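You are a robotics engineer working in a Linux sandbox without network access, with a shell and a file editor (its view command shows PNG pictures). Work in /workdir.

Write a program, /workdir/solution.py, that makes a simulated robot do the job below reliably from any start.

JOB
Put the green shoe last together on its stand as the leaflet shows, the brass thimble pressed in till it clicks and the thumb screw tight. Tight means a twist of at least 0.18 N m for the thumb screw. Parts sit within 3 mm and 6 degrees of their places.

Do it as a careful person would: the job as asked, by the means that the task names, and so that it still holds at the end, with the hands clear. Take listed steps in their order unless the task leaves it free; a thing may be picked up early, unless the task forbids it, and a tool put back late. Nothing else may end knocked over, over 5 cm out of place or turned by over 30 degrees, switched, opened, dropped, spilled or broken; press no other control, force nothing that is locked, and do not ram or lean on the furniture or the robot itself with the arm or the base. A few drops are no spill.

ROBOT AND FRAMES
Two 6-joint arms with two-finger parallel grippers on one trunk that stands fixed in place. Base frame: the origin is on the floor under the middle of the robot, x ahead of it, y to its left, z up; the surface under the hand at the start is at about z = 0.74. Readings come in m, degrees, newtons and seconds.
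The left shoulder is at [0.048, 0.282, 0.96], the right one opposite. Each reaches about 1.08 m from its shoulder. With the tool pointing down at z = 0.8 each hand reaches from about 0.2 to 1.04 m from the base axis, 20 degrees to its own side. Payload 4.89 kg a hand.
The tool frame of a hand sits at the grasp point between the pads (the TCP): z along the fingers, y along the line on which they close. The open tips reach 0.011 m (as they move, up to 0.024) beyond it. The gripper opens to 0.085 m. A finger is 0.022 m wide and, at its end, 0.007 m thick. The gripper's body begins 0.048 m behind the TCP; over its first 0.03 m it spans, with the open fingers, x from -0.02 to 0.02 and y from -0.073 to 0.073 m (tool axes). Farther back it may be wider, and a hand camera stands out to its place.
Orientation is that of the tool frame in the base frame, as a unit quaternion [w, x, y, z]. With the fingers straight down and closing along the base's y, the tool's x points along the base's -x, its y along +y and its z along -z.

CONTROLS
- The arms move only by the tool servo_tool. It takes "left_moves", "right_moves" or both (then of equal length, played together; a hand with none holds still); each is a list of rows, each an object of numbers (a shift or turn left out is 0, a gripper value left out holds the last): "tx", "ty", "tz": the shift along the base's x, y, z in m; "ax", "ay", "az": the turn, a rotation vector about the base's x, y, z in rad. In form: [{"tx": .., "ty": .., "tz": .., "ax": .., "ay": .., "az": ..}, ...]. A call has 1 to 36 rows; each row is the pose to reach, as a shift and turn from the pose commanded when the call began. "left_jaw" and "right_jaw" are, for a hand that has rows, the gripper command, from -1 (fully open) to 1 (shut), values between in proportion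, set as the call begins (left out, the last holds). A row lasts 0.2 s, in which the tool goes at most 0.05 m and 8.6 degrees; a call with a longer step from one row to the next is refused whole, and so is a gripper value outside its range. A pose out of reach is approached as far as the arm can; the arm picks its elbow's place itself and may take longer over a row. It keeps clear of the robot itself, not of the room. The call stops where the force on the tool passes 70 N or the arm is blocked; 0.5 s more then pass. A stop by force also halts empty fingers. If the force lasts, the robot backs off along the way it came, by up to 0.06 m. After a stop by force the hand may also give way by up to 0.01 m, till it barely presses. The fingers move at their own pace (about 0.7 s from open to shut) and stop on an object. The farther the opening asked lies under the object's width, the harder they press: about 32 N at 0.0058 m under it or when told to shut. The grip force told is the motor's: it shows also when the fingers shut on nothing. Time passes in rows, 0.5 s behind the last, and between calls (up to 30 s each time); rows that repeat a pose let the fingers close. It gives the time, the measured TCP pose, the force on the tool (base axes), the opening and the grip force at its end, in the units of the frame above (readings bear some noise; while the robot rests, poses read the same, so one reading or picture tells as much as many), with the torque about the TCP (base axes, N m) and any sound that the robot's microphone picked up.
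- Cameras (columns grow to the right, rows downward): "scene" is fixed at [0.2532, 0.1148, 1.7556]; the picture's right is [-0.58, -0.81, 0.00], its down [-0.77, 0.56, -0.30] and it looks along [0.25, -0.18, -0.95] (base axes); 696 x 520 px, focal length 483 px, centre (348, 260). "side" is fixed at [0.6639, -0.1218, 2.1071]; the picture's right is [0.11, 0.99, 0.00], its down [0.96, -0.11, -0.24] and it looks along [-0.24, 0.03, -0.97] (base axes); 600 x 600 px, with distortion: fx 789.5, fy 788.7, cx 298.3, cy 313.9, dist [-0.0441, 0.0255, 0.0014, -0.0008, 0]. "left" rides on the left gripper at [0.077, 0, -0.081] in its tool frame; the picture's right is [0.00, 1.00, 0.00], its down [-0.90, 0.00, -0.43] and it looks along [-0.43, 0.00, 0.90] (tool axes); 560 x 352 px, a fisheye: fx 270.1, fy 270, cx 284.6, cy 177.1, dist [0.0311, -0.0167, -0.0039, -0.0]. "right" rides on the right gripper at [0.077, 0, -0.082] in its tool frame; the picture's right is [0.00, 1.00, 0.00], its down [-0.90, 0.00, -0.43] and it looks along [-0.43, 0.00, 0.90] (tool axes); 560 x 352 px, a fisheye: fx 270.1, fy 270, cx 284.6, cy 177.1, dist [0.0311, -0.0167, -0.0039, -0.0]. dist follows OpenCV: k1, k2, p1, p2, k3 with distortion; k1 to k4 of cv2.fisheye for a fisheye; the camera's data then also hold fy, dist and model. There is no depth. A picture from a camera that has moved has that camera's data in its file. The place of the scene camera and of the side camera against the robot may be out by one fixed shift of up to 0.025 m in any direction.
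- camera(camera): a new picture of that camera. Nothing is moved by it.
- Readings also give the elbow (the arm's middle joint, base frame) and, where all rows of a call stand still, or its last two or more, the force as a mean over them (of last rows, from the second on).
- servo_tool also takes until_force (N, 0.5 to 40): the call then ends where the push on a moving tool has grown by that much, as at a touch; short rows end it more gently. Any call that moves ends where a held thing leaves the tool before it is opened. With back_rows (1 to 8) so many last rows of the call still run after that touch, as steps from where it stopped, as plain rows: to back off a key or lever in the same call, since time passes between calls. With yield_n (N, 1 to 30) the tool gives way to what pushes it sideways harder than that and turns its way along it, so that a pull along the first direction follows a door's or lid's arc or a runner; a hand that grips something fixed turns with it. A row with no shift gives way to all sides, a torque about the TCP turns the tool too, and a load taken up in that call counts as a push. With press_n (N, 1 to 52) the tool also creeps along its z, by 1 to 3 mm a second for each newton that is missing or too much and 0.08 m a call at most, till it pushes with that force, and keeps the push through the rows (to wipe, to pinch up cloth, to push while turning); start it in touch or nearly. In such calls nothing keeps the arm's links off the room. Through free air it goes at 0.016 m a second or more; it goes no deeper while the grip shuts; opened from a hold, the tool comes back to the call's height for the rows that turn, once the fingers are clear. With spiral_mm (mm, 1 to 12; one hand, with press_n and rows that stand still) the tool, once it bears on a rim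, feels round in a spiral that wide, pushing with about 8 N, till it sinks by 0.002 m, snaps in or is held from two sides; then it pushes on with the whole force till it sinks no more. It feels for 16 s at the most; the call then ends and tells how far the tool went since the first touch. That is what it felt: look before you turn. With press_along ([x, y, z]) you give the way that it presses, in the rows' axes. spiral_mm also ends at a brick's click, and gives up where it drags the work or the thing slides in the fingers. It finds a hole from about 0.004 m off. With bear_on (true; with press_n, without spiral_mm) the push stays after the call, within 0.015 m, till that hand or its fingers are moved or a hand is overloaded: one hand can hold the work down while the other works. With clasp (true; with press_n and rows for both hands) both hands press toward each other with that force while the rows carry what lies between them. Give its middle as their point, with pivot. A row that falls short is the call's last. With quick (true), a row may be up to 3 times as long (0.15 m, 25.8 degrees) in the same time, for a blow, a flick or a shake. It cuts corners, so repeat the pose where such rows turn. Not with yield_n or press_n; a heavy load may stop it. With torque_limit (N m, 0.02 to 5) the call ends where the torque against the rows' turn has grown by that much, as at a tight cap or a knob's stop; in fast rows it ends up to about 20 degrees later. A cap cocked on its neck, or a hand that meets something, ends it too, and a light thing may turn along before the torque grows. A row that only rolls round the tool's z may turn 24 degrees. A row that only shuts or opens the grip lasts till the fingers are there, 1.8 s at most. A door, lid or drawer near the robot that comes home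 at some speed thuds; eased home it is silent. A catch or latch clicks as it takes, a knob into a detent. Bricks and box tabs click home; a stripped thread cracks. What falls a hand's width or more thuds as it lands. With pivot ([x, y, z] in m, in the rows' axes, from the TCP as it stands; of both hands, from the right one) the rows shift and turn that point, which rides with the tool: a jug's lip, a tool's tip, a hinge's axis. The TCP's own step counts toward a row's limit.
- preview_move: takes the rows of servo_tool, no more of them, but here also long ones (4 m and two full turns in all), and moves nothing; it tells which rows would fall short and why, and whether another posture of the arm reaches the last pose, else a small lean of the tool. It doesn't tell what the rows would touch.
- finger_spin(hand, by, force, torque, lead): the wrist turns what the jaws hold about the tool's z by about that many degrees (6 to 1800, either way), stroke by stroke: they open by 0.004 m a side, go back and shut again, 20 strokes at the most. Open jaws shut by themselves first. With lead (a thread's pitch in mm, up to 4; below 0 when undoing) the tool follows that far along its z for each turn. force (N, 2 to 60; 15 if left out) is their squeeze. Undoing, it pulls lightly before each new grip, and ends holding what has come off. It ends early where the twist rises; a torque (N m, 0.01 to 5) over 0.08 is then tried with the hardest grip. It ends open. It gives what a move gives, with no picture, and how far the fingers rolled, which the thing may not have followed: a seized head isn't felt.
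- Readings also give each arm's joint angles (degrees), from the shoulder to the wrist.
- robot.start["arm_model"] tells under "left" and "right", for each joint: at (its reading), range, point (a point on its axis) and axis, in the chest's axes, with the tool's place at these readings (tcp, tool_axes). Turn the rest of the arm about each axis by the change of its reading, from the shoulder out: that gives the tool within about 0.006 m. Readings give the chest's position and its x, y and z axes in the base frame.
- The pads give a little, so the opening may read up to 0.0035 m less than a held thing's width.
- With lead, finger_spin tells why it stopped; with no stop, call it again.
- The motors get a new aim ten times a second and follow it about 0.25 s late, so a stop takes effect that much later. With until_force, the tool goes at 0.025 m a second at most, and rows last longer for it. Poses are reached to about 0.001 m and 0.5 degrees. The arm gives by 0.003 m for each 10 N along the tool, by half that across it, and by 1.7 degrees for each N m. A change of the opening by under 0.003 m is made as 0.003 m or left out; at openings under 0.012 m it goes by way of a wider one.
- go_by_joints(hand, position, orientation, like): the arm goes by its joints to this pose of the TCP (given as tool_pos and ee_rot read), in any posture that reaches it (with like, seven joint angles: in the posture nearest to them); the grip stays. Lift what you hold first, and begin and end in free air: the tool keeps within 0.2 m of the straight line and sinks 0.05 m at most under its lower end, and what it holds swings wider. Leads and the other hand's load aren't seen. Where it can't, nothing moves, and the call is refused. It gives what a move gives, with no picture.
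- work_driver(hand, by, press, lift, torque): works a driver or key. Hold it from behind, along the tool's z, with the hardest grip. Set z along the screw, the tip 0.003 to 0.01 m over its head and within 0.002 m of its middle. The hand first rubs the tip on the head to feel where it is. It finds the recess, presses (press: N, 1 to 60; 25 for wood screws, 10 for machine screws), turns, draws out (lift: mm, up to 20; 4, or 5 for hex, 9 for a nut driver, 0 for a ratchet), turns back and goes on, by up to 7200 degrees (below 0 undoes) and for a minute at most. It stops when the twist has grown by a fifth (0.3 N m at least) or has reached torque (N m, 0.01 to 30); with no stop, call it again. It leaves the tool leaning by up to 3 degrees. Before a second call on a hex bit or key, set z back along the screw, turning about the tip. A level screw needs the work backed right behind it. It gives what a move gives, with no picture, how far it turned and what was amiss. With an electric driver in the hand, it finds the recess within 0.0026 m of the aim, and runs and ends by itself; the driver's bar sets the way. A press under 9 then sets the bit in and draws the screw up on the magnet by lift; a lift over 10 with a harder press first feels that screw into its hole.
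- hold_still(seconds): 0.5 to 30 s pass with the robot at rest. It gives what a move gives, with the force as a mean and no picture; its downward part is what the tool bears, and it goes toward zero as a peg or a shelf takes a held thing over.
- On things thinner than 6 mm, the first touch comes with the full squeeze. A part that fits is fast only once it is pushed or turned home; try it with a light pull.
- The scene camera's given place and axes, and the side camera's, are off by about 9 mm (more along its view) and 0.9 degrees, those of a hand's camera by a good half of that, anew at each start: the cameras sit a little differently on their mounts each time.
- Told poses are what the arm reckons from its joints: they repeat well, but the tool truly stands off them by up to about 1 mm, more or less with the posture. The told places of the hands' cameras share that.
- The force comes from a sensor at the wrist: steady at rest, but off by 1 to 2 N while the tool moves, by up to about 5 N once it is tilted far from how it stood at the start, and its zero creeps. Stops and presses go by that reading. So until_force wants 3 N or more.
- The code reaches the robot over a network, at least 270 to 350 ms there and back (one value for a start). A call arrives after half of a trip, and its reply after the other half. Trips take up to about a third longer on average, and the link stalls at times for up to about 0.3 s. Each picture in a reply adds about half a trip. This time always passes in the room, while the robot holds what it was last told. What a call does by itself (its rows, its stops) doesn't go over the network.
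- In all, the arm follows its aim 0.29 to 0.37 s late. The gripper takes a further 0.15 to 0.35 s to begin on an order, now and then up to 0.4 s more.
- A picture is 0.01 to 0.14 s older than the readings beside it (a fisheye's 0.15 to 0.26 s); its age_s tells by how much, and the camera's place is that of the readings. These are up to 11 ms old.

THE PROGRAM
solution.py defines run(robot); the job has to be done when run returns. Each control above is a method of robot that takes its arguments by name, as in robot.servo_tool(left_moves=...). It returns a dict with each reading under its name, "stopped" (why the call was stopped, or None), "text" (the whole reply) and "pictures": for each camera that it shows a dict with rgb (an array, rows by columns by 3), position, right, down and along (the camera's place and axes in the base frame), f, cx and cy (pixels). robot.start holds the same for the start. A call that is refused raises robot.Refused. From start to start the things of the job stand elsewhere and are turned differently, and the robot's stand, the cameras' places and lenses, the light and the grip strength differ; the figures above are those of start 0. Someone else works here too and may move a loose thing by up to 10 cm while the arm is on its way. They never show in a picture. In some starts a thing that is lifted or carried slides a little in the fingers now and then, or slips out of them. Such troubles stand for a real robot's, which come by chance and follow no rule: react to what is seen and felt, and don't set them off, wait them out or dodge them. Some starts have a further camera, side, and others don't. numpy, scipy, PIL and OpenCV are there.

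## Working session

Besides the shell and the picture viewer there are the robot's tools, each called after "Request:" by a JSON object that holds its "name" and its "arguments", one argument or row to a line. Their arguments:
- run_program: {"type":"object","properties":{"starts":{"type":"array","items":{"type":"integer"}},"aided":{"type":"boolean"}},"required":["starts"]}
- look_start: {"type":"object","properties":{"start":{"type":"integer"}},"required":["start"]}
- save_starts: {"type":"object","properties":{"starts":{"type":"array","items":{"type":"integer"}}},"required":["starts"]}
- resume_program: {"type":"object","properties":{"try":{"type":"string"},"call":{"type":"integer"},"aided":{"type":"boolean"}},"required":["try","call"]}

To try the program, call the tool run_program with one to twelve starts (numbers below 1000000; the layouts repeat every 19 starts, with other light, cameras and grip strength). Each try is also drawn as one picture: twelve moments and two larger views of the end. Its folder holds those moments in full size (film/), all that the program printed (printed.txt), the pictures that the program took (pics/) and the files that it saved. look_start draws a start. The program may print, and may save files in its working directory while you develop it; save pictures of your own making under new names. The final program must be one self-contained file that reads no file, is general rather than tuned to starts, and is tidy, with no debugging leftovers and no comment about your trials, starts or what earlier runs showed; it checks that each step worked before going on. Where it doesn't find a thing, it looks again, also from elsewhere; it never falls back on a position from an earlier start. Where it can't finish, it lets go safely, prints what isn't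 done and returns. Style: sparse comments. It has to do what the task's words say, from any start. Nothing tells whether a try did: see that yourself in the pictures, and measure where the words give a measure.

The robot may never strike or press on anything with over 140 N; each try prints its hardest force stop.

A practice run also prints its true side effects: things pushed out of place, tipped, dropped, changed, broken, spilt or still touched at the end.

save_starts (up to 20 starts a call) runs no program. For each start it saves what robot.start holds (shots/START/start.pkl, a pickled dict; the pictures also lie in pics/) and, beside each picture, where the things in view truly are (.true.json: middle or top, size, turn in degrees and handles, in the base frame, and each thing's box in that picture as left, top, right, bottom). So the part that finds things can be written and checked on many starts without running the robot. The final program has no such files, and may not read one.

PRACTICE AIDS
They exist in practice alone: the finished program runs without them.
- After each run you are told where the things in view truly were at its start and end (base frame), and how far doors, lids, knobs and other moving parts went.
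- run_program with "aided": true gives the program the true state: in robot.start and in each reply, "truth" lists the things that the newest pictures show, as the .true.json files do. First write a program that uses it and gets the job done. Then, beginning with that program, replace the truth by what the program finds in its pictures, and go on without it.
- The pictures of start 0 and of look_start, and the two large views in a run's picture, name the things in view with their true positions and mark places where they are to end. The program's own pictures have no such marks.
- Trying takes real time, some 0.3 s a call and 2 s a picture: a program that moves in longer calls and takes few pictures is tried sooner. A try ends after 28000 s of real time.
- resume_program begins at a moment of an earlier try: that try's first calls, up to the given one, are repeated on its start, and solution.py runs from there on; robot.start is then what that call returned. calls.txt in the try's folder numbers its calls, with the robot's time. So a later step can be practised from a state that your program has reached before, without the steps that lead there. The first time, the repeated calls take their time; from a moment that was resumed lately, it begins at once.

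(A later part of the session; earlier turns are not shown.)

View /workdir/view/a.png

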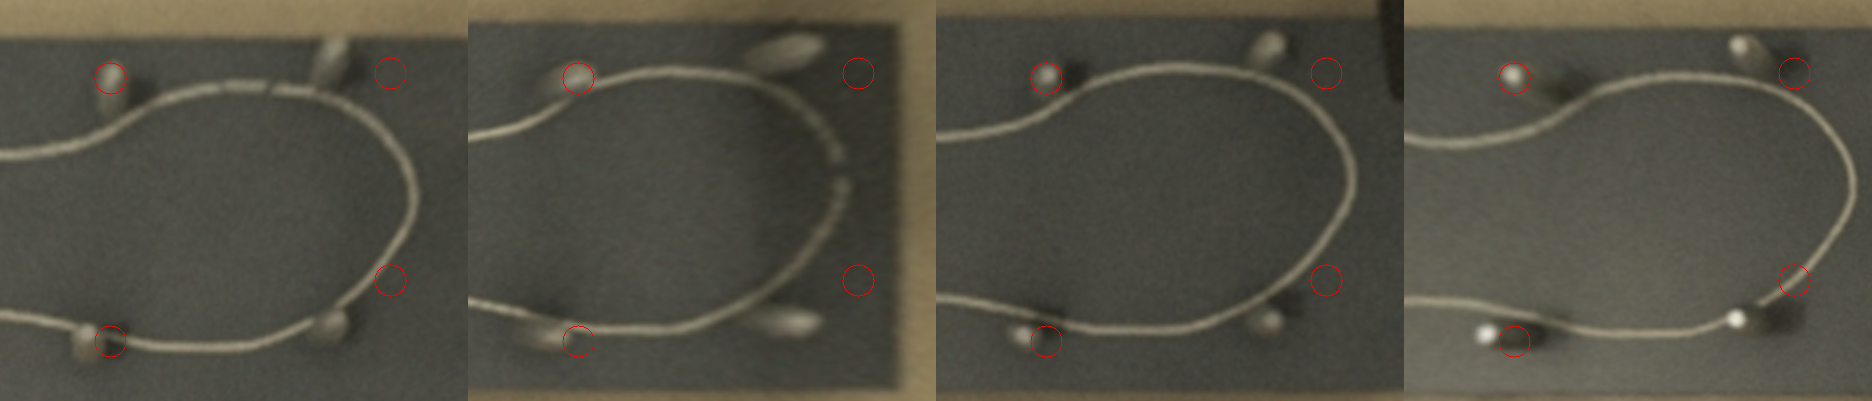

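```bash
cd /workdir/dev; ls -la . src; cat mk.sh; wc -l src/*; cat src/a_geometry.py src/b_shapes.py
```

```text
.:
total 268
drwxr-xr-x 3 agent agent  4096 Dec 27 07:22 .
drwxr-xr-x 9 agent agent  4096 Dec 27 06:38 ..
-rw-r--r-- 1 agent agent  1909 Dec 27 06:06 base.py
-rw-r--r-- 1 agent agent  1338 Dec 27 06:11 cal0.pkl
-rw-r--r-- 1 agent agent  3384 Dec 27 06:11 cal0.py
-rw-r--r-- 1 agent agent  2096 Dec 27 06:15 cal1.pkl
-rw-r--r-- 1 agent agent  2550 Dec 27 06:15 cal1.py
-rw-r--r-- 1 agent agent  2172 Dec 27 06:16 carve.py
-rw-r--r-- 1 agent agent   519 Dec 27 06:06 e1.py
-rw-r--r-- 1 agent agent  1866 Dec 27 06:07 e2.py
-rw-r--r-- 1 agent agent  2199 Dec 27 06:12 e3.py
-rw-r--r-- 1 agent agent  1322 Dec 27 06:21 e4.py
-rw-r--r-- 1 agent agent  1228 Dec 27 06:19 feat.py
-rw-r--r-- 1 agent agent  1571 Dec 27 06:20 feat2.py
-rw-r--r-- 1 agent agent  4629 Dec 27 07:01 hooks.py
-rw-r--r-- 1 agent agent  1115 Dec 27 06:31 lib.py
-rw-r--r-- 1 agent agent 47436 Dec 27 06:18 loft.pkl
-rw-r--r-- 1 agent agent  6434 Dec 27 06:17 loft.py
-rw-r--r-- 1 agent agent 57556 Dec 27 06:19 loft2.pkl
-rw-r--r-- 1 agent agent  4077 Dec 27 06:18 loft2.py
-rw-r--r-- 1 agent agent  2677 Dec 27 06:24 m1.py
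-rwxr-xr-x 1 agent agent   122 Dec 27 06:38 mk.sh
-rw-r--r-- 1 agent agent   758 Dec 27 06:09 mont.py
-rw-r--r-- 1 agent agent    97 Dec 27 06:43 r1.py
-rw-r--r-- 1 agent agent   732 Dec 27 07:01 r2.py
-rw-r--r-- 1 agent agent  1163 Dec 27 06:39 show.py
-rw-r--r-- 1 agent agent   825 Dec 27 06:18 showloft.py
drwxr-xr-x 2 agent agent  4096 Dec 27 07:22 src
-rw-r--r-- 1 agent agent  1532 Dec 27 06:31 t1.py
-rw-r--r-- 1 agent agent   760 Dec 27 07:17 t10.py
-rw-r--r-- 1 agent agent    44 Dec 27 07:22 t11.py
-rw-r--r-- 1 agent agent  1164 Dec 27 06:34 t2.py
-rw-r--r-- 1 agent agent  1078 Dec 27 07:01 t3.py
-rw-r--r-- 1 agent agent  1942 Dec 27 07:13 t4.py
-rw-r--r-- 1 agent agent  1226 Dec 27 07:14 t5.py
-rw-r--r-- 1 agent agent   585 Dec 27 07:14 t6.py
-rw-r--r-- 1 agent agent   511 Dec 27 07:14 t7.py
-rw-r--r-- 1 agent agent  1132 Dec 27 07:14 t8.py
-rw-r--r-- 1 agent agent   746 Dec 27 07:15 t9.py
-rw-r--r-- 1 agent agent  1761 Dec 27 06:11 vis0.py

src:
total 80
drwxr-xr-x 2 agent agent  4096 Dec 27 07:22 .
drwxr-xr-x 3 agent agent  4096 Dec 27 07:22 ..
-rw-r--r-- 1 agent agent  2699 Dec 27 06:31 a_geometry.py
-rw-r--r-- 1 agent agent  5049 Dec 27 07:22 b_shapes.py
-rw-r--r-- 1 agent agent 17826 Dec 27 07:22 c_vision.py
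-rw-r--r-- 1 agent agent  4381 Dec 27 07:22 d_astray.py
-rw-r--r-- 1 agent agent  6116 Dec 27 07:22 e_grasp.py
-rw-r--r-- 1 agent agent  3734 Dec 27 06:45 f_arm.py
-rw-r--r-- 1 agent agent 20005 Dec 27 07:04 g_job.py
#!/bin/bash
cd /workdir; cat dev/src/[a-z]_*.py "$@" > solution.py; python -m py_compile solution.py && wc -l solution.py
   91 src/a_geometry.py
   99 src/b_shapes.py
  356 src/c_vision.py
   72 src/d_astray.py
  105 src/e_grasp.py
   84 src/f_arm.py
  422 src/g_job.py
 1229 total
"""Puts the shoe last together on its stand with the right arm, guided by its hand camera.

Poses are 4x4 matrices in the base frame, in metres. The parts share the frame of the last:
origin in the middle of the stand's top, y toward the toe, z up.
"""
from dataclasses import dataclass
from functools import cached_property

import cv2
import numpy as np
from numpy.linalg import inv, norm
from scipy.interpolate import CubicSpline
from scipy.ndimage import gaussian_filter1d, map_coordinates
from scipy.optimize import least_squares
from scipy.spatial.transform import Rotation

MM = 1e-3
DEG = np.pi / 180
TABLE_Z = 0.74
STAND_HEIGHT = 0.0195
UP = np.array([0.0, 0.0, 1.0])


# ---------------------------------------------------------------- poses

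def frame(position=(0, 0, 0), rotation=np.eye(3)):
    pose = np.eye(4)
    pose[:3, :3], pose[:3, 3] = rotation, position
    return pose


def nudge(six):
    return frame(six[:3], Rotation.from_rotvec(six[3:]).as_matrix())


def difference(to, start):
    """Shift and rotation vector, in base axes, that lead from one pose to another."""
    turn = Rotation.from_matrix(to[:3, :3] @ start[:3, :3].T).as_rotvec()
    return np.r_[to[:3, 3] - start[:3, 3], turn]


def about(axis, degrees):
    return frame(rotation=Rotation.from_euler(axis, degrees, degrees=True).as_matrix())


def level(position, yaw):
    return frame(position) @ about("z", yaw)


def raised(pose, height):
    return frame(height * UP) @ pose


def carry(pose, points):
    return np.asarray(points) @ pose[:3, :3].T + pose[:3, 3]


def wrap(degrees):
    return (degrees + 180) % 360 - 180


def heading(vector):
    return np.arctan2(vector[1], vector[0]) / DEG


def tool(position, yaw=0.0, pitch=0.0):
    """Hand pointing down. At yaw 0 its camera is on the robot's side; pitch swings the tips away from it."""
    return level(position, yaw) @ about("y", 180 - pitch)


def tool_yaw(pose):
    return wrap(heading(pose[:3, 1]) - 90)


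def reach(gap):
    """How far the finger tips lie beyond the TCP."""
    return 0.0238 - 0.055 * (1 - np.sqrt(1 - ((gap / 2 - 0.005) / 0.057) ** 2))


def box(x, y, z):
    return np.array([(a, b, c) for a in x for b in y for c in z], float)


def finger_boxes(gap):
    tip, side = reach(gap), gap / 2
    finger = [box((-0.011, 0.011), (side, side + 0.008), (tip - 0.018, tip)),
              box((-0.011, 0.011), (side, side + 0.016), (tip - 0.038, tip - 0.018)),
              np.r_[box((-0.0195, 0.0195), (side + 0.002, side + 0.030), (tip - 0.040,)),
                    box((-0.0195, 0.0195), (0.004, 0.045 + 0.66 * side), (-0.075,))]]
    return np.array([piece * (1, sign, 1) for piece in finger for sign in (1, -1)])


# ---------------------------------------------------------------- shapes

# Cross sections of the last in mm: y, left, right, sole, crest, exponent of the superellipse.
SECTIONS = np.array([
    (-110, -2.0, 2.0, 0.3, 48.9, 1.83), (-109, -5.8, 5.6, 0, 53.4, 1.83), (-106.5, -11.3, 10.9, 0, 60.2, 1.84),
    (-102, -17.0, 16.6, 0, 64.3, 1.85), (-96, -22.3, 21.9, 0, 65.3, 1.86), (-88, -26.0, 25.6, 0, 66.0, 1.88),
    (-79, -28.6, 28.1, 0, 66.2, 1.91), (-68, -28.8, 28.7, 0, 66.3, 1.91), (-56, -27.8, 28.9, 0, 67.1, 1.89),
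    (-43, -26.0, 29.0, 0, 67.6, 1.87), (-30, -22.7, 29.2, 0, 67.3, 1.86), (-21, -21.6, 29.5, 0, 66.1, 1.89),
    (-12, -22.3, 30.6, 0, 65.5, 1.93), (-4, -23.6, 32.1, 0, 64.7, 1.97), (4, -25.5, 33.8, 0, 59.1, 2.03),
    (12, -28.9, 35.8, 0, 52.8, 2.12), (20, -33.9, 38.0, 0, 47.1, 2.21), (27, -38.0, 39.3, 0, 42.3, 2.29),
    (36, -41.0, 39.8, 0, 37.7, 2.35), (46, -43.0, 39.7, 0, 33.6, 2.41), (56, -43.6, 39.4, 0, 30.9, 2.47),
    (66, -42.9, 36.6, 0.3, 28.5, 2.53), (76, -41.6, 32.0, 0.9, 25.8, 2.62), (85, -38.9, 26.9, 1.7, 23.5, 2.69),
    (93, -34.8, 20.6, 2.8, 21.5, 2.76), (99, -29.8, 13.9, 4.1, 19.6, 2.81), (104, -23.7, 6.9, 5.1, 17.8, 2.85),
    (107.5, -18.1, 1.3, 5.8, 16.2, 2.88), (109.3, -13.4, -3.6, 6.7, 14.3, 2.89), (110, -10.3, -6.5, 7.8, 12.0, 2.9)])
DECK, TOP = 33.0, 59.6


def section(y, low, high):
    left, right, sole, crest, n = (np.interp(y, SECTIONS[:, 0], column) for column in SECTIONS.T[1:])
    low, high = max(low, sole), min(high, crest - 0.1)
    z = low + (high - low) * np.array([0, 0.06, 0.2, 0.38, 0.55, 0.7, 0.82, 0.91, 0.97, 1])
    half = (1 - ((z - sole) / (crest - sole)) ** n) ** (1 / n) * (right - left - 0.3) / 2
    return np.c_[(left + right) / 2 + np.r_[half, -half], np.full(2 * len(z), y), np.r_[z, z]] * MM


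def loft(start, end, low=0.0, high=TOP):
    ys = [start, *(y for y in SECTIONS[:, 0] if start + 2 < y < end - 2 or 100 < abs(y) < 110 and start < y < end), end]
    rings = [section(y, low, high) for y in ys]
    return np.array([np.r_[a, b] for a, b in zip(rings, rings[1:])])


def circle(radius, centre, count=20):
    angle = np.arange(count) * 2 * np.pi / count
    return (np.c_[radius * np.cos(angle), radius * np.sin(angle), 0 * angle] + centre) * MM


def lathe(*steps):
    return np.array([np.r_[circle(r, (0, 0, low)), circle(r, (0, 0, high))] for r, low, high in steps])


def lying(tilt, height):
    """Rest pose of a turned part, its head toward +x."""
    return frame((0, 0, height * MM)) @ about("y", 90 - tilt)


def white_line(count=200):
    """Points and tangents of the outline that is drawn on the stand."""
    knots = np.r_[SECTIONS[:, [2, 0]], SECTIONS[::-1][:, [1, 0]], SECTIONS[:1, [2, 0]]] * MM
    length = np.r_[0, np.cumsum(norm(np.diff(knots, axis=0), axis=1))]
    spline = CubicSpline(length, np.c_[knots, 0 * length], bc_type="periodic")
    at = np.arange(count) * length[-1] / count
    return spline(at), spline(at, 1)


@dataclass(frozen=True, eq=False)
class Shape:
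    name: str
    colour: str
    pieces: np.ndarray      # convex pieces, as corner points
    rest: np.ndarray        # pose when it rests on a top with its middle over the origin
    holes: tuple = ()       # radius and centre in mm
    unsure: tuple = ()      # low and high corner in mm of a region where the pieces miss its outline

    @cached_property
    def skin(self):
        """Points all over its sides, the most scattered ones first."""
        points = np.linspace(self.pieces[:, :20], self.pieces[:, 20:], 9).reshape(-1, 3)
        chosen, distance = [], norm(points - points.mean(0), axis=1)
        for _ in range(300):
            chosen.append(points[distance.argmax()])
            distance = np.minimum(distance, norm(points - chosen[-1], axis=1))
        return np.array(chosen)

    @cached_property
    def middle(self):
        return (self.pieces.min((0, 1)) + self.pieces.max((0, 1))) / 2

    def resting(self, position, yaw):
        return level(position, yaw) @ self.rest

    def spot(self, pose):
        return (pose @ inv(self.rest))[:3, 3]

    def yaw(self, pose):
        return heading((pose @ inv(self.rest))[:3, 0])


STAND = Shape("stand", "slate", box((-0.06, 0.06), (-0.13, 0.13), (-STAND_HEIGHT, 0))[None], frame(STAND_HEIGHT * UP))
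FOREPART = Shape("forepart", "green", np.r_[loft(-30.2, 26.3, high=DECK), loft(26.3, 110)], frame((0.002, -0.04, 0)),
                 ((3.2, (2.8, -7.8, DECK)),), ((-12, -40, -1), (18, -27, 70)))
HEEL = Shape("heel", "green", loft(-110, -31.4), frame((0, 0.068, 0)),
             ((7.25, (-0.2, -68, TOP)),), ((-21, -40, -1), (21, 0, 45)))
INSTEP = Shape("instep block", "green", loft(-30.8, 25.7, low=DECK) + (0, 0.0008, 0), frame((0, 0.002, -DECK * MM)),
               ((3.6, (2.8, -7.8, TOP)),))
THIMBLE = Shape("thimble", "brass", lathe((6.8, -26, 0), (10, 0, 9)), frame((0.006, 0, 0)) @ lying(7.3, 9.9))
SCREW = Shape("thumb screw", "steel", lathe((2.85, -33, 0), (6, 0, 6), (13, 6, 17)), lying(14.6, 11.1))

PLUGS = {FOREPART: INSTEP, HEEL: THIMBLE, INSTEP: SCREW}
```

```bash
cd /workdir/dev; cat src/c_vision.py
```

```text
# ---------------------------------------------------------------- vision

class Camera:
    """What is learnt about the hand camera during the job."""

    def __init__(self):
        self.mount = np.eye(4)
        self.table_colour = np.ones(3, np.float32)


class View:
    def __init__(self, camera, picture, hand, gap):
        u, _, vt = np.linalg.svd(np.c_[picture["right"], picture["down"], picture["along"]])
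        self.camera, self.hand, self.gap = camera, hand, gap
        self.told = frame(picture["position"], u @ vt)
        self.rgb = np.asarray(picture["rgb"])
        self.focal = np.array([picture["f"], picture["fy"]])
        self.centre = np.array([picture["cx"], picture["cy"]])
        self.lens = np.r_[np.array(picture["dist"])[3::-1], 1]

    @property
    def pose(self):
        return self.told @ self.camera.mount

    def project(self, points):
        local = carry(inv(self.pose), points)
        radius = np.hypot(local[..., 0], local[..., 1]) + 1e-12
        angle = np.minimum(np.arctan2(radius, local[..., 2]), 1.4)
        return local[..., :2] * (angle * np.polyval(self.lens, angle ** 2) / radius)[..., None] * self.focal + self.centre

    def cover(self, pieces, grow=0):
        return fill(self.project(pieces), self.rgb.shape[:2], grow)

    @cached_property
    def usable(self):
        """Pixels inside the lens's circle that the hand doesn't hide."""
        rows, columns = np.indices(self.rgb.shape[:2])
        inside = np.hypot(columns - self.centre[0], rows - self.centre[1]) < 0.98 * self.focal[0]
        palm = box((-0.02, 0.016), (-0.025, 0.025), (-0.078, -0.052))
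        hidden = self.cover(carry(self.hand, [*finger_boxes(self.gap), palm]), 2)
        return cv2.erode((inside & ~hidden).astype(np.uint8), np.ones((7, 7)), borderValue=0).astype(np.float32)

    @cached_property
    def channels(self):
        """Colour measures that are near 0 on the table, in light and in shade."""
        red, green, blue = np.moveaxis(self.rgb / self.camera.table_colour, 2, 0)
        light = (red + green + blue) / 3
        cool = (blue - 0.6 * red - 0.4 * green) / (light + 0.4)
        greenness = (green - 0.7 * red - 0.3 * blue) / (light + 0.4)
        steel = np.clip(cool, -0.03, 0.2)
        around = cv2.medianBlur(np.uint8(1000 * cv2.blur(steel, (5, 5)) + 30.5), 91) / np.float32(1000) - 0.03
        return {"light": np.log(light + 0.15), "dark": -light, "green": greenness, "cool": cool,
                "brass": (np.minimum(red, green) - blue) / (light + 0.4),
                "steel": steel - np.clip(around, -0.01, 0.03) - np.maximum(greenness - 0.1, 0),
                "slate": cool / (light + 0.3) - np.maximum(greenness - 0.05, 0)}

    def likeness(self, colour):
        """From 0 to 1, how much each pixel looks like that colour."""
        smooth = {name: cv2.GaussianBlur(self.channels[name], (0, 0), 1.0)
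                  for name in (("cool", "green") if colour == "table" else (colour,))}
        if colour == "table":
            return np.clip(2 - np.hypot(smooth["cool"] / 0.03, smooth["green"] / 0.025), 0, 1)
        low, high = COLOUR_RANGE[colour]
        like = np.clip((smooth[colour] - low) / (high - low), 0, 1)
        if colour == "steel":
            size = round(0.012 * self.focal[0] / max(self.pose[2, 3] - TABLE_Z, 0.1))
            patches = np.uint8(cv2.GaussianBlur(like, (0, 0), 2) > 0.25)
            bulk = cv2.dilate(cv2.erode(patches, disc(size)), disc(2 * size)) & cv2.dilate(patches, disc(2))
            like *= 1 - bulk
        return like

    def overhead(self, image, grid):
        """The image on a grid of points, and where it is known."""
        u, v = np.moveaxis(self.project(grid).astype(np.float32), 2, 0)
        return cv2.remap(image, u, v, cv2.INTER_LINEAR), cv2.remap(self.usable, u, v, cv2.INTER_NEAREST)


COLOUR_RANGE = {"green": (0.06, 0.16), "brass": (0.2, 0.35), "steel": (0.015, 0.075), "slate": (0.04, 0.1)}
EDGE_STRENGTH = {"green": 0.012, "brass": 0.025, "steel": 0.007, "slate": 0.008, "dark": 0.015}


def fill(polygons, size, grow=0):
    mask = np.zeros(size, np.uint8)
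    for points in polygons:
        cv2.fillConvexPoly(mask, cv2.convexHull(np.round(points * 16).astype(np.int32)), 1, shift=4)
    return cv2.dilate(mask, disc(grow)) > 0


def disc(radius):
    return cv2.getStructuringElement(cv2.MORPH_ELLIPSE, (2 * radius + 1,) * 2)


def sample(image, pixels):
    return map_coordinates(image, [pixels[..., 1], pixels[..., 0]], order=1, mode="nearest")


def plane_grid(centre, half, pitch):
    x, y = np.meshgrid(*(np.arange(-h, h + pitch / 2, pitch) for h in np.broadcast_to(half, 2)), indexing="ij")
    return np.stack([x, y, 0 * x], 2) + centre


def mirror_face(shape, pose, eye):
    """The screw's flat top, if it faces the eye: it mirrors the table and can't be told from it."""
    face = carry(pose, shape.pieces[-1, 20:])
    return [face] if shape is SCREW and (eye - face[0]) @ pose[:3, 2] > 0 else []


def sweep(shape, views, centre, radius):
    """Best match over places and turns of a resting shape near centre: score up to 1, pose, and other turns."""
    extent = norm(carry(shape.rest, shape.pieces), axis=2).max()
    pitch = extent / 24
    half = int(1.5 * extent / pitch) + 5
    grid = plane_grid(centre, radius + half * pitch, pitch)
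    maps = [view.overhead(view.likeness(shape.colour), grid) for view in views]

    def cast(pieces, eye):
        shadows = (eye + (piece - eye) * (centre[2] - eye[2]) / np.minimum(piece[:, 2:] - eye[2], -0.01) for piece in pieces)
        return fill([(shadow - centre)[:, 1::-1] / pitch + half for shadow in shadows], (2 * half + 1,) * 2)

    matches = []
    for yaw in range(0, 360, 10):
        pose, sums = shape.resting(centre, yaw), 0
        for view, (like, known) in zip(views, maps):
            eye = view.pose[:3, 3]
            inside = cast(carry(pose, shape.pieces), eye) & ~cast(mirror_face(shape, pose, eye), eye)
            ring = cv2.dilate(np.uint8(inside), disc(5)) - cv2.dilate(np.uint8(inside), disc(1))
            sums = sums + np.array([cv2.matchTemplate(image, np.float32(part / max(part.sum(), 1)), cv2.TM_CCORR)
                                    for part in (inside, ring) for image in (like * known, known)])
        score = sums[0] / np.maximum(sums[1], 0.7) - sums[2] / np.maximum(sums[3], 0.05)
        i, j = np.unravel_index(score.argmax(), score.shape)
        matches.append((score[i, j], shape.resting(grid[i + half, j + half], yaw)))
    scores = np.array([score for score, _ in matches])
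    peaks = (scores >= np.roll(scores, 1)) & (scores >= np.roll(scores, -1))
    return [matches[k] for k in np.argsort(-scores) if peaks[k]]


def outline(view, shape, pose, beside=()):
    """Points of the shape on its visible outline, with the outward normals in the picture."""
    placed = carry(pose, shape.pieces)
    points, normals = [], []
    for piece, corners in zip(shape.pieces, view.project(placed)):
        a = cv2.convexHull(corners.astype(np.float32), returnPoints=False)[:, 0]
        for i, j in zip(a, np.roll(a, -1)):
            step = corners[j] - corners[i]
            length = np.hypot(*step)
            count = max(1, round(length / 3)) if length > 1 else 0
            points += [piece[i] + (piece[j] - piece[i]) * (k + 0.5) / count for k in range(count)]
            normals += [(step[1] / length, -step[0] / length)] * count if count else []
    points, normals = np.reshape(points, (-1, 3)), np.reshape(normals, (-1, 2))
    pixels = view.project(carry(pose, points))
    covered = view.cover(placed)
    for other, other_pose in beside:
        covered |= view.cover(carry(other_pose, other.pieces), 3)
    for face in mirror_face(shape, pose, view.pose[:3, 3]):
        covered |= view.cover([face], 3)
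    keep = (sample(covered.astype(np.float32), pixels + 2 * normals) < 0.3) & (sample(view.usable, pixels) > 0.9)
    if shape.unsure:
        keep &= ~np.all((points / MM > shape.unsure[0]) & (points / MM < shape.unsure[1]), axis=1)
    return points[keep], normals[keep]


def hole_rims(view, shape, pose, beside=()):
    plugged = any(other is PLUGS.get(shape) for other, _ in beside)
    points = np.reshape([circle(radius, centre) for radius, centre in shape.holes if not plugged], (-1, 20, 3))
    pixels = view.project(carry(pose, points))
    step = np.roll(pixels, -1, 1) - np.roll(pixels, 1, 1)
    normals = step[..., ::-1] * (1, -1) / norm(step, axis=2, keepdims=True)
    normals *= np.sign(np.sum(normals * (pixels - pixels.mean(1, keepdims=True)), 2, keepdims=True))
    keep = sample(view.usable, pixels) > 0.9
    return points[keep], normals[keep]


def strongest(image, pixels, normals, window, order):
    """Along each normal, the place and strength of the best falling edge (order 1) or bright line (order 2)."""
    offsets = np.arange(-window - 3, window + 3.01, 0.5)
    line = pixels[:, None] + normals[:, None] * offsets[:, None]
    across = (normals[:, ::-1] * (-1, 1))[:, None]
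    profile = sum(sample(image, line + side * across) for side in (-1.2, 0, 1.2)) / 3
    response = -2 * gaussian_filter1d(profile, 2, axis=1, order=order)[:, 5:-5]
    rows, best = np.arange(len(pixels)), response[:, 1:-1].argmax(1) + 1
    before, peak, after = (response[rows, best + k] for k in (-1, 0, 1))
    fine = (before - after) / (2 * (before - 2 * peak + after) - 1e-9)
    found = pixels + normals * (offsets[5:-5][best] + 0.5 * np.clip(fine, -1, 1))[:, None]
    return found, peak * (np.abs(fine) <= 0.5)


def fit(shape, views, pose, spread, pivot=None, windows=(8, 5, 3, 2, 2), beside=()):
    """Refines a pose on the outline and hole rims. spread: expected error in mm and degrees about the pivot.

    Returns the pose and the share of the outline and rims that lies on an edge.
    """
    pivot = frame(carry(pose, shape.pieces.mean((0, 1)))) if pivot is None else pivot
    spread = np.array(spread) * np.repeat([MM, DEG], 3)

    def moved(x):
        return pivot @ nudge(x * spread) @ inv(pivot) @ pose

    def misses(x, marks):
        now = moved(x)
        return np.concatenate([np.sum((view.project(carry(now, points)) - found) * normals, 1)
                               for view, points, normals, found in marks])

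    x = np.zeros(6)
    for window in windows:
        marks, totals, now = [], [], moved(x)
        for view in views:
            for source, colour in ((outline, shape.colour), (hole_rims, "dark")):
                points, normals = source(view, shape, now, beside)
                found, strength = strongest(view.channels[colour], view.project(carry(now, points)), normals, window, 1)
                good = strength > EDGE_STRENGTH[colour]
                marks.append((view, points[good], normals[good], found[good]))
                totals.append(len(points))
        trust = np.repeat([0.5, 2] * len(views), [len(mark[1]) for mark in marks])
        for _ in range(3):
            miss = misses(x, marks)
            slope = np.array([(misses(x + 1e-3 * unit, marks) - miss) * 1e3 for unit in np.eye(6)])
            weight = trust / (1 + (miss / (0.3 * window)) ** 2)
            x = x - np.linalg.solve(slope * weight @ slope.T + np.eye(6), slope * weight @ miss + x)
    return moved(x), trust @ (np.abs(misses(x, marks)) < 1) / max(np.dot([0.5, 2] * len(views), totals), 15)


ON_TOP = (10, 10, 0.5, 0.3, 0.3, 10)


def locate(shape, views, centre, radius):
    """Finds a resting shape near centre. Returns its pose and how sure that is, from 0 to 1."""
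    matches = sweep(shape, views, centre, radius)
    if norm(shape.spot(matches[0][1]) - centre) > 0.02:
        matches = sweep(shape, views, shape.spot(matches[0][1]), 0.02)
    fits = [(*fit(shape, views, pose, ON_TOP), score) for score, pose in matches[:4] if score > matches[0][0] - 0.2]
    pose, share, score = max(fits or [(matches[0][1], 0, 0)], key=lambda f: f[1] + f[2])
    return pose, min(share, score)


def fit_white_line(views, stand, calibrate=False, windows=(10, 6, 4, 3, 2, 2)):
    """Refines the stand's pose, and if asked the camera's mount, on the stand's white line."""
    camera, (points, tangents) = views[0].camera, white_line()
    mount = camera.mount
    spread = np.r_[[20 * MM] * 2, 0.5 * MM, [0.2 * DEG] * 2, 10 * DEG, [8 * MM] * 3, [1 * DEG] * 3][:12 if calibrate else 6]

    def placed(x):
        if calibrate:
            camera.mount = mount @ nudge((x * spread)[6:])
        return stand @ nudge((x * spread)[:6])

    def misses(x):
        now = carry(placed(x), points)
        return np.concatenate([np.sum((view.project(now[good]) - found) * normals, 1)
                               for view, good, normals, found in marks] + [0.3 * x])

    x = np.zeros(len(spread))
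    for window in windows:
        marks, total, now = [], 0, placed(x)
        for view in views:
            pixels = view.project(carry(now, points))
            step = view.project(carry(now, points + MM * tangents)) - pixels
            normals = step[:, ::-1] * (1, -1) / norm(step, axis=1, keepdims=True)
            found, strength = strongest(view.channels["light"], pixels, normals, window, 2)
            seen = sample(view.usable, pixels) > 0.9
            good = seen & (strength > 0.02)
            marks.append((view, good, normals[good], found[good]))
            total += seen.sum()
        x = least_squares(misses, x, loss="cauchy", f_scale=0.2 * window, max_nfev=12).x
    share = np.sum(np.abs(misses(x)[:-len(x)]) < 0.7) / max(total, 60)
    return placed(x), share


def candidates(shape, views, region, count):
    """Places in the region that have the shape's colour from all sides and bare table around them."""
    centre, half = region
    pitch = 0.003
    grid = plane_grid(np.r_[centre, TABLE_Z + 0.008], half, pitch)
    like, bare = (overhead_mean(views, colour, grid) for colour in (shape.colour, "table"))
    size = norm(carry(shape.rest, shape.pieces)[..., :2], axis=2).max() / pitch
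    like = like ** 2
    score = cv2.GaussianBlur(like, (0, 0), size / 3) - 0.8 * cv2.GaussianBlur(like, (0, 0), size)
    score *= cv2.GaussianBlur(bare, (0, 0), size + 3) > 0.2
    peaks = np.argwhere((score >= cv2.dilate(score, disc(int(size / 2)))) & (score > 0.02))
    return [np.r_[grid[i, j, :2], TABLE_Z] for i, j in sorted(peaks, key=lambda p: -score[tuple(p)])[:count]]


def overhead_mean(views, colour, grid):
    """Likeness on the grid, with most weight on the views that look straight down on each point."""
    total, weights = 0, 1e-6
    for view in views:
        like, known = view.overhead(view.likeness(colour), grid)
        rays = view.pose[:3, 3] - grid
        weight = known * (rays[..., 2] / norm(rays, axis=2)) ** 8
        total, weights = total + weight * like, weights + weight
    return (total / weights).astype(np.float32)


def bare_table(views, grid, without=None):
    """Where on the grid some view sees the table's top, or the one thing that is left out."""
    bare = 0
    for view in views:
        like = view.likeness("table")
        if without:
            like[view.cover(carry(without[1], without[0].pieces), 4)] = 1
        bare = np.maximum(bare, np.prod(view.overhead(like, grid), 0))
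    return cv2.medianBlur(np.uint8(bare > 0.5), 3)


def on_grid(values, grid):
    """The values as a function of points."""
    pitch = grid[1, 0, 0] - grid[0, 0, 0]
    return lambda points: sample(values, (points - grid[0, 0])[..., 1::-1] / pitch)


def room_map(views, without=None):
    """Distance from points of the table to the nearest thing on it."""
    grid = plane_grid(np.r_[WORK_AREA[0], TABLE_Z], WORK_AREA[1], 0.004)
    return on_grid(0.004 * cv2.distanceTransform(bare_table(views, grid, without), cv2.DIST_L2, 5), grid)


def best_views(views, point, count):
    seeing = [view for view in views if sample(view.usable, view.project(point[None]))[0] > 0.9]
    return sorted(seeing, key=lambda view: norm(view.pose[:2, 3] - point[:2]))[:count]


def bare_around(shape, views, pose):
    """Share of bare table around a shape, in the view that shows most of it."""
    shares = []
    for view in views:
        pieces, size = carry(pose, shape.pieces), 0.012 * view.focal[0] / norm((view.pose - pose)[:3, 3])
        ring = view.cover(pieces, round(1.4 * size)) & ~view.cover(pieces, round(0.4 * size)) & (view.usable > 0)
        shares.append(view.likeness("table")[ring].sum() / max(ring.sum(), 50))
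    return max(shares)


def search(shape, views, region):
    """Poses at which the shape may rest in the region, the likeliest first."""
    found = []
    for place in candidates(shape, views, region, 16 if shape is SCREW else 6):
        near = best_views(views, place, 3)
        if near:
            score, pose = sweep(shape, near, place, 0.05 if shape is STAND else 0.025)[0]
            found.append((score * (bare_around(shape, near, pose) if shape is SCREW else 1), pose))
    return [(score, pose) for score, pose in sorted(found, key=lambda f: -f[0]) if score > 0.1]


def table_colour(views, region):
    """The commonest hue in the region, at its usual brightness."""
    grid = plane_grid(np.r_[region[0], TABLE_Z], region[1], 0.004)
    seen = [view.overhead(cv2.blur(view.rgb.astype(np.float32), (3, 3)), grid) for view in views]
    colours = np.concatenate([rgb[known > 0] for rgb, known in seen]) + 1
    hues = np.log(colours[:, ::2] / colours[:, 1:2])
    counts, *edges = np.histogram2d(*hues.T, bins=100, range=[(-1, 1)] * 2)
    peak = np.unravel_index(cv2.GaussianBlur(counts, (0, 0), 1).argmax(), counts.shape)
    near = norm(hues - [edge[k] + 0.01 for edge, k in zip(edges, peak)], axis=1) < 0.06
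    return (np.exp(np.insert(np.median(hues[near], 0), 1, 0)) * np.median(colours[near, 1])).astype(np.float32)


WORK_AREA = (np.array([0.48, -0.14]), np.array([0.32, 0.48]))
```

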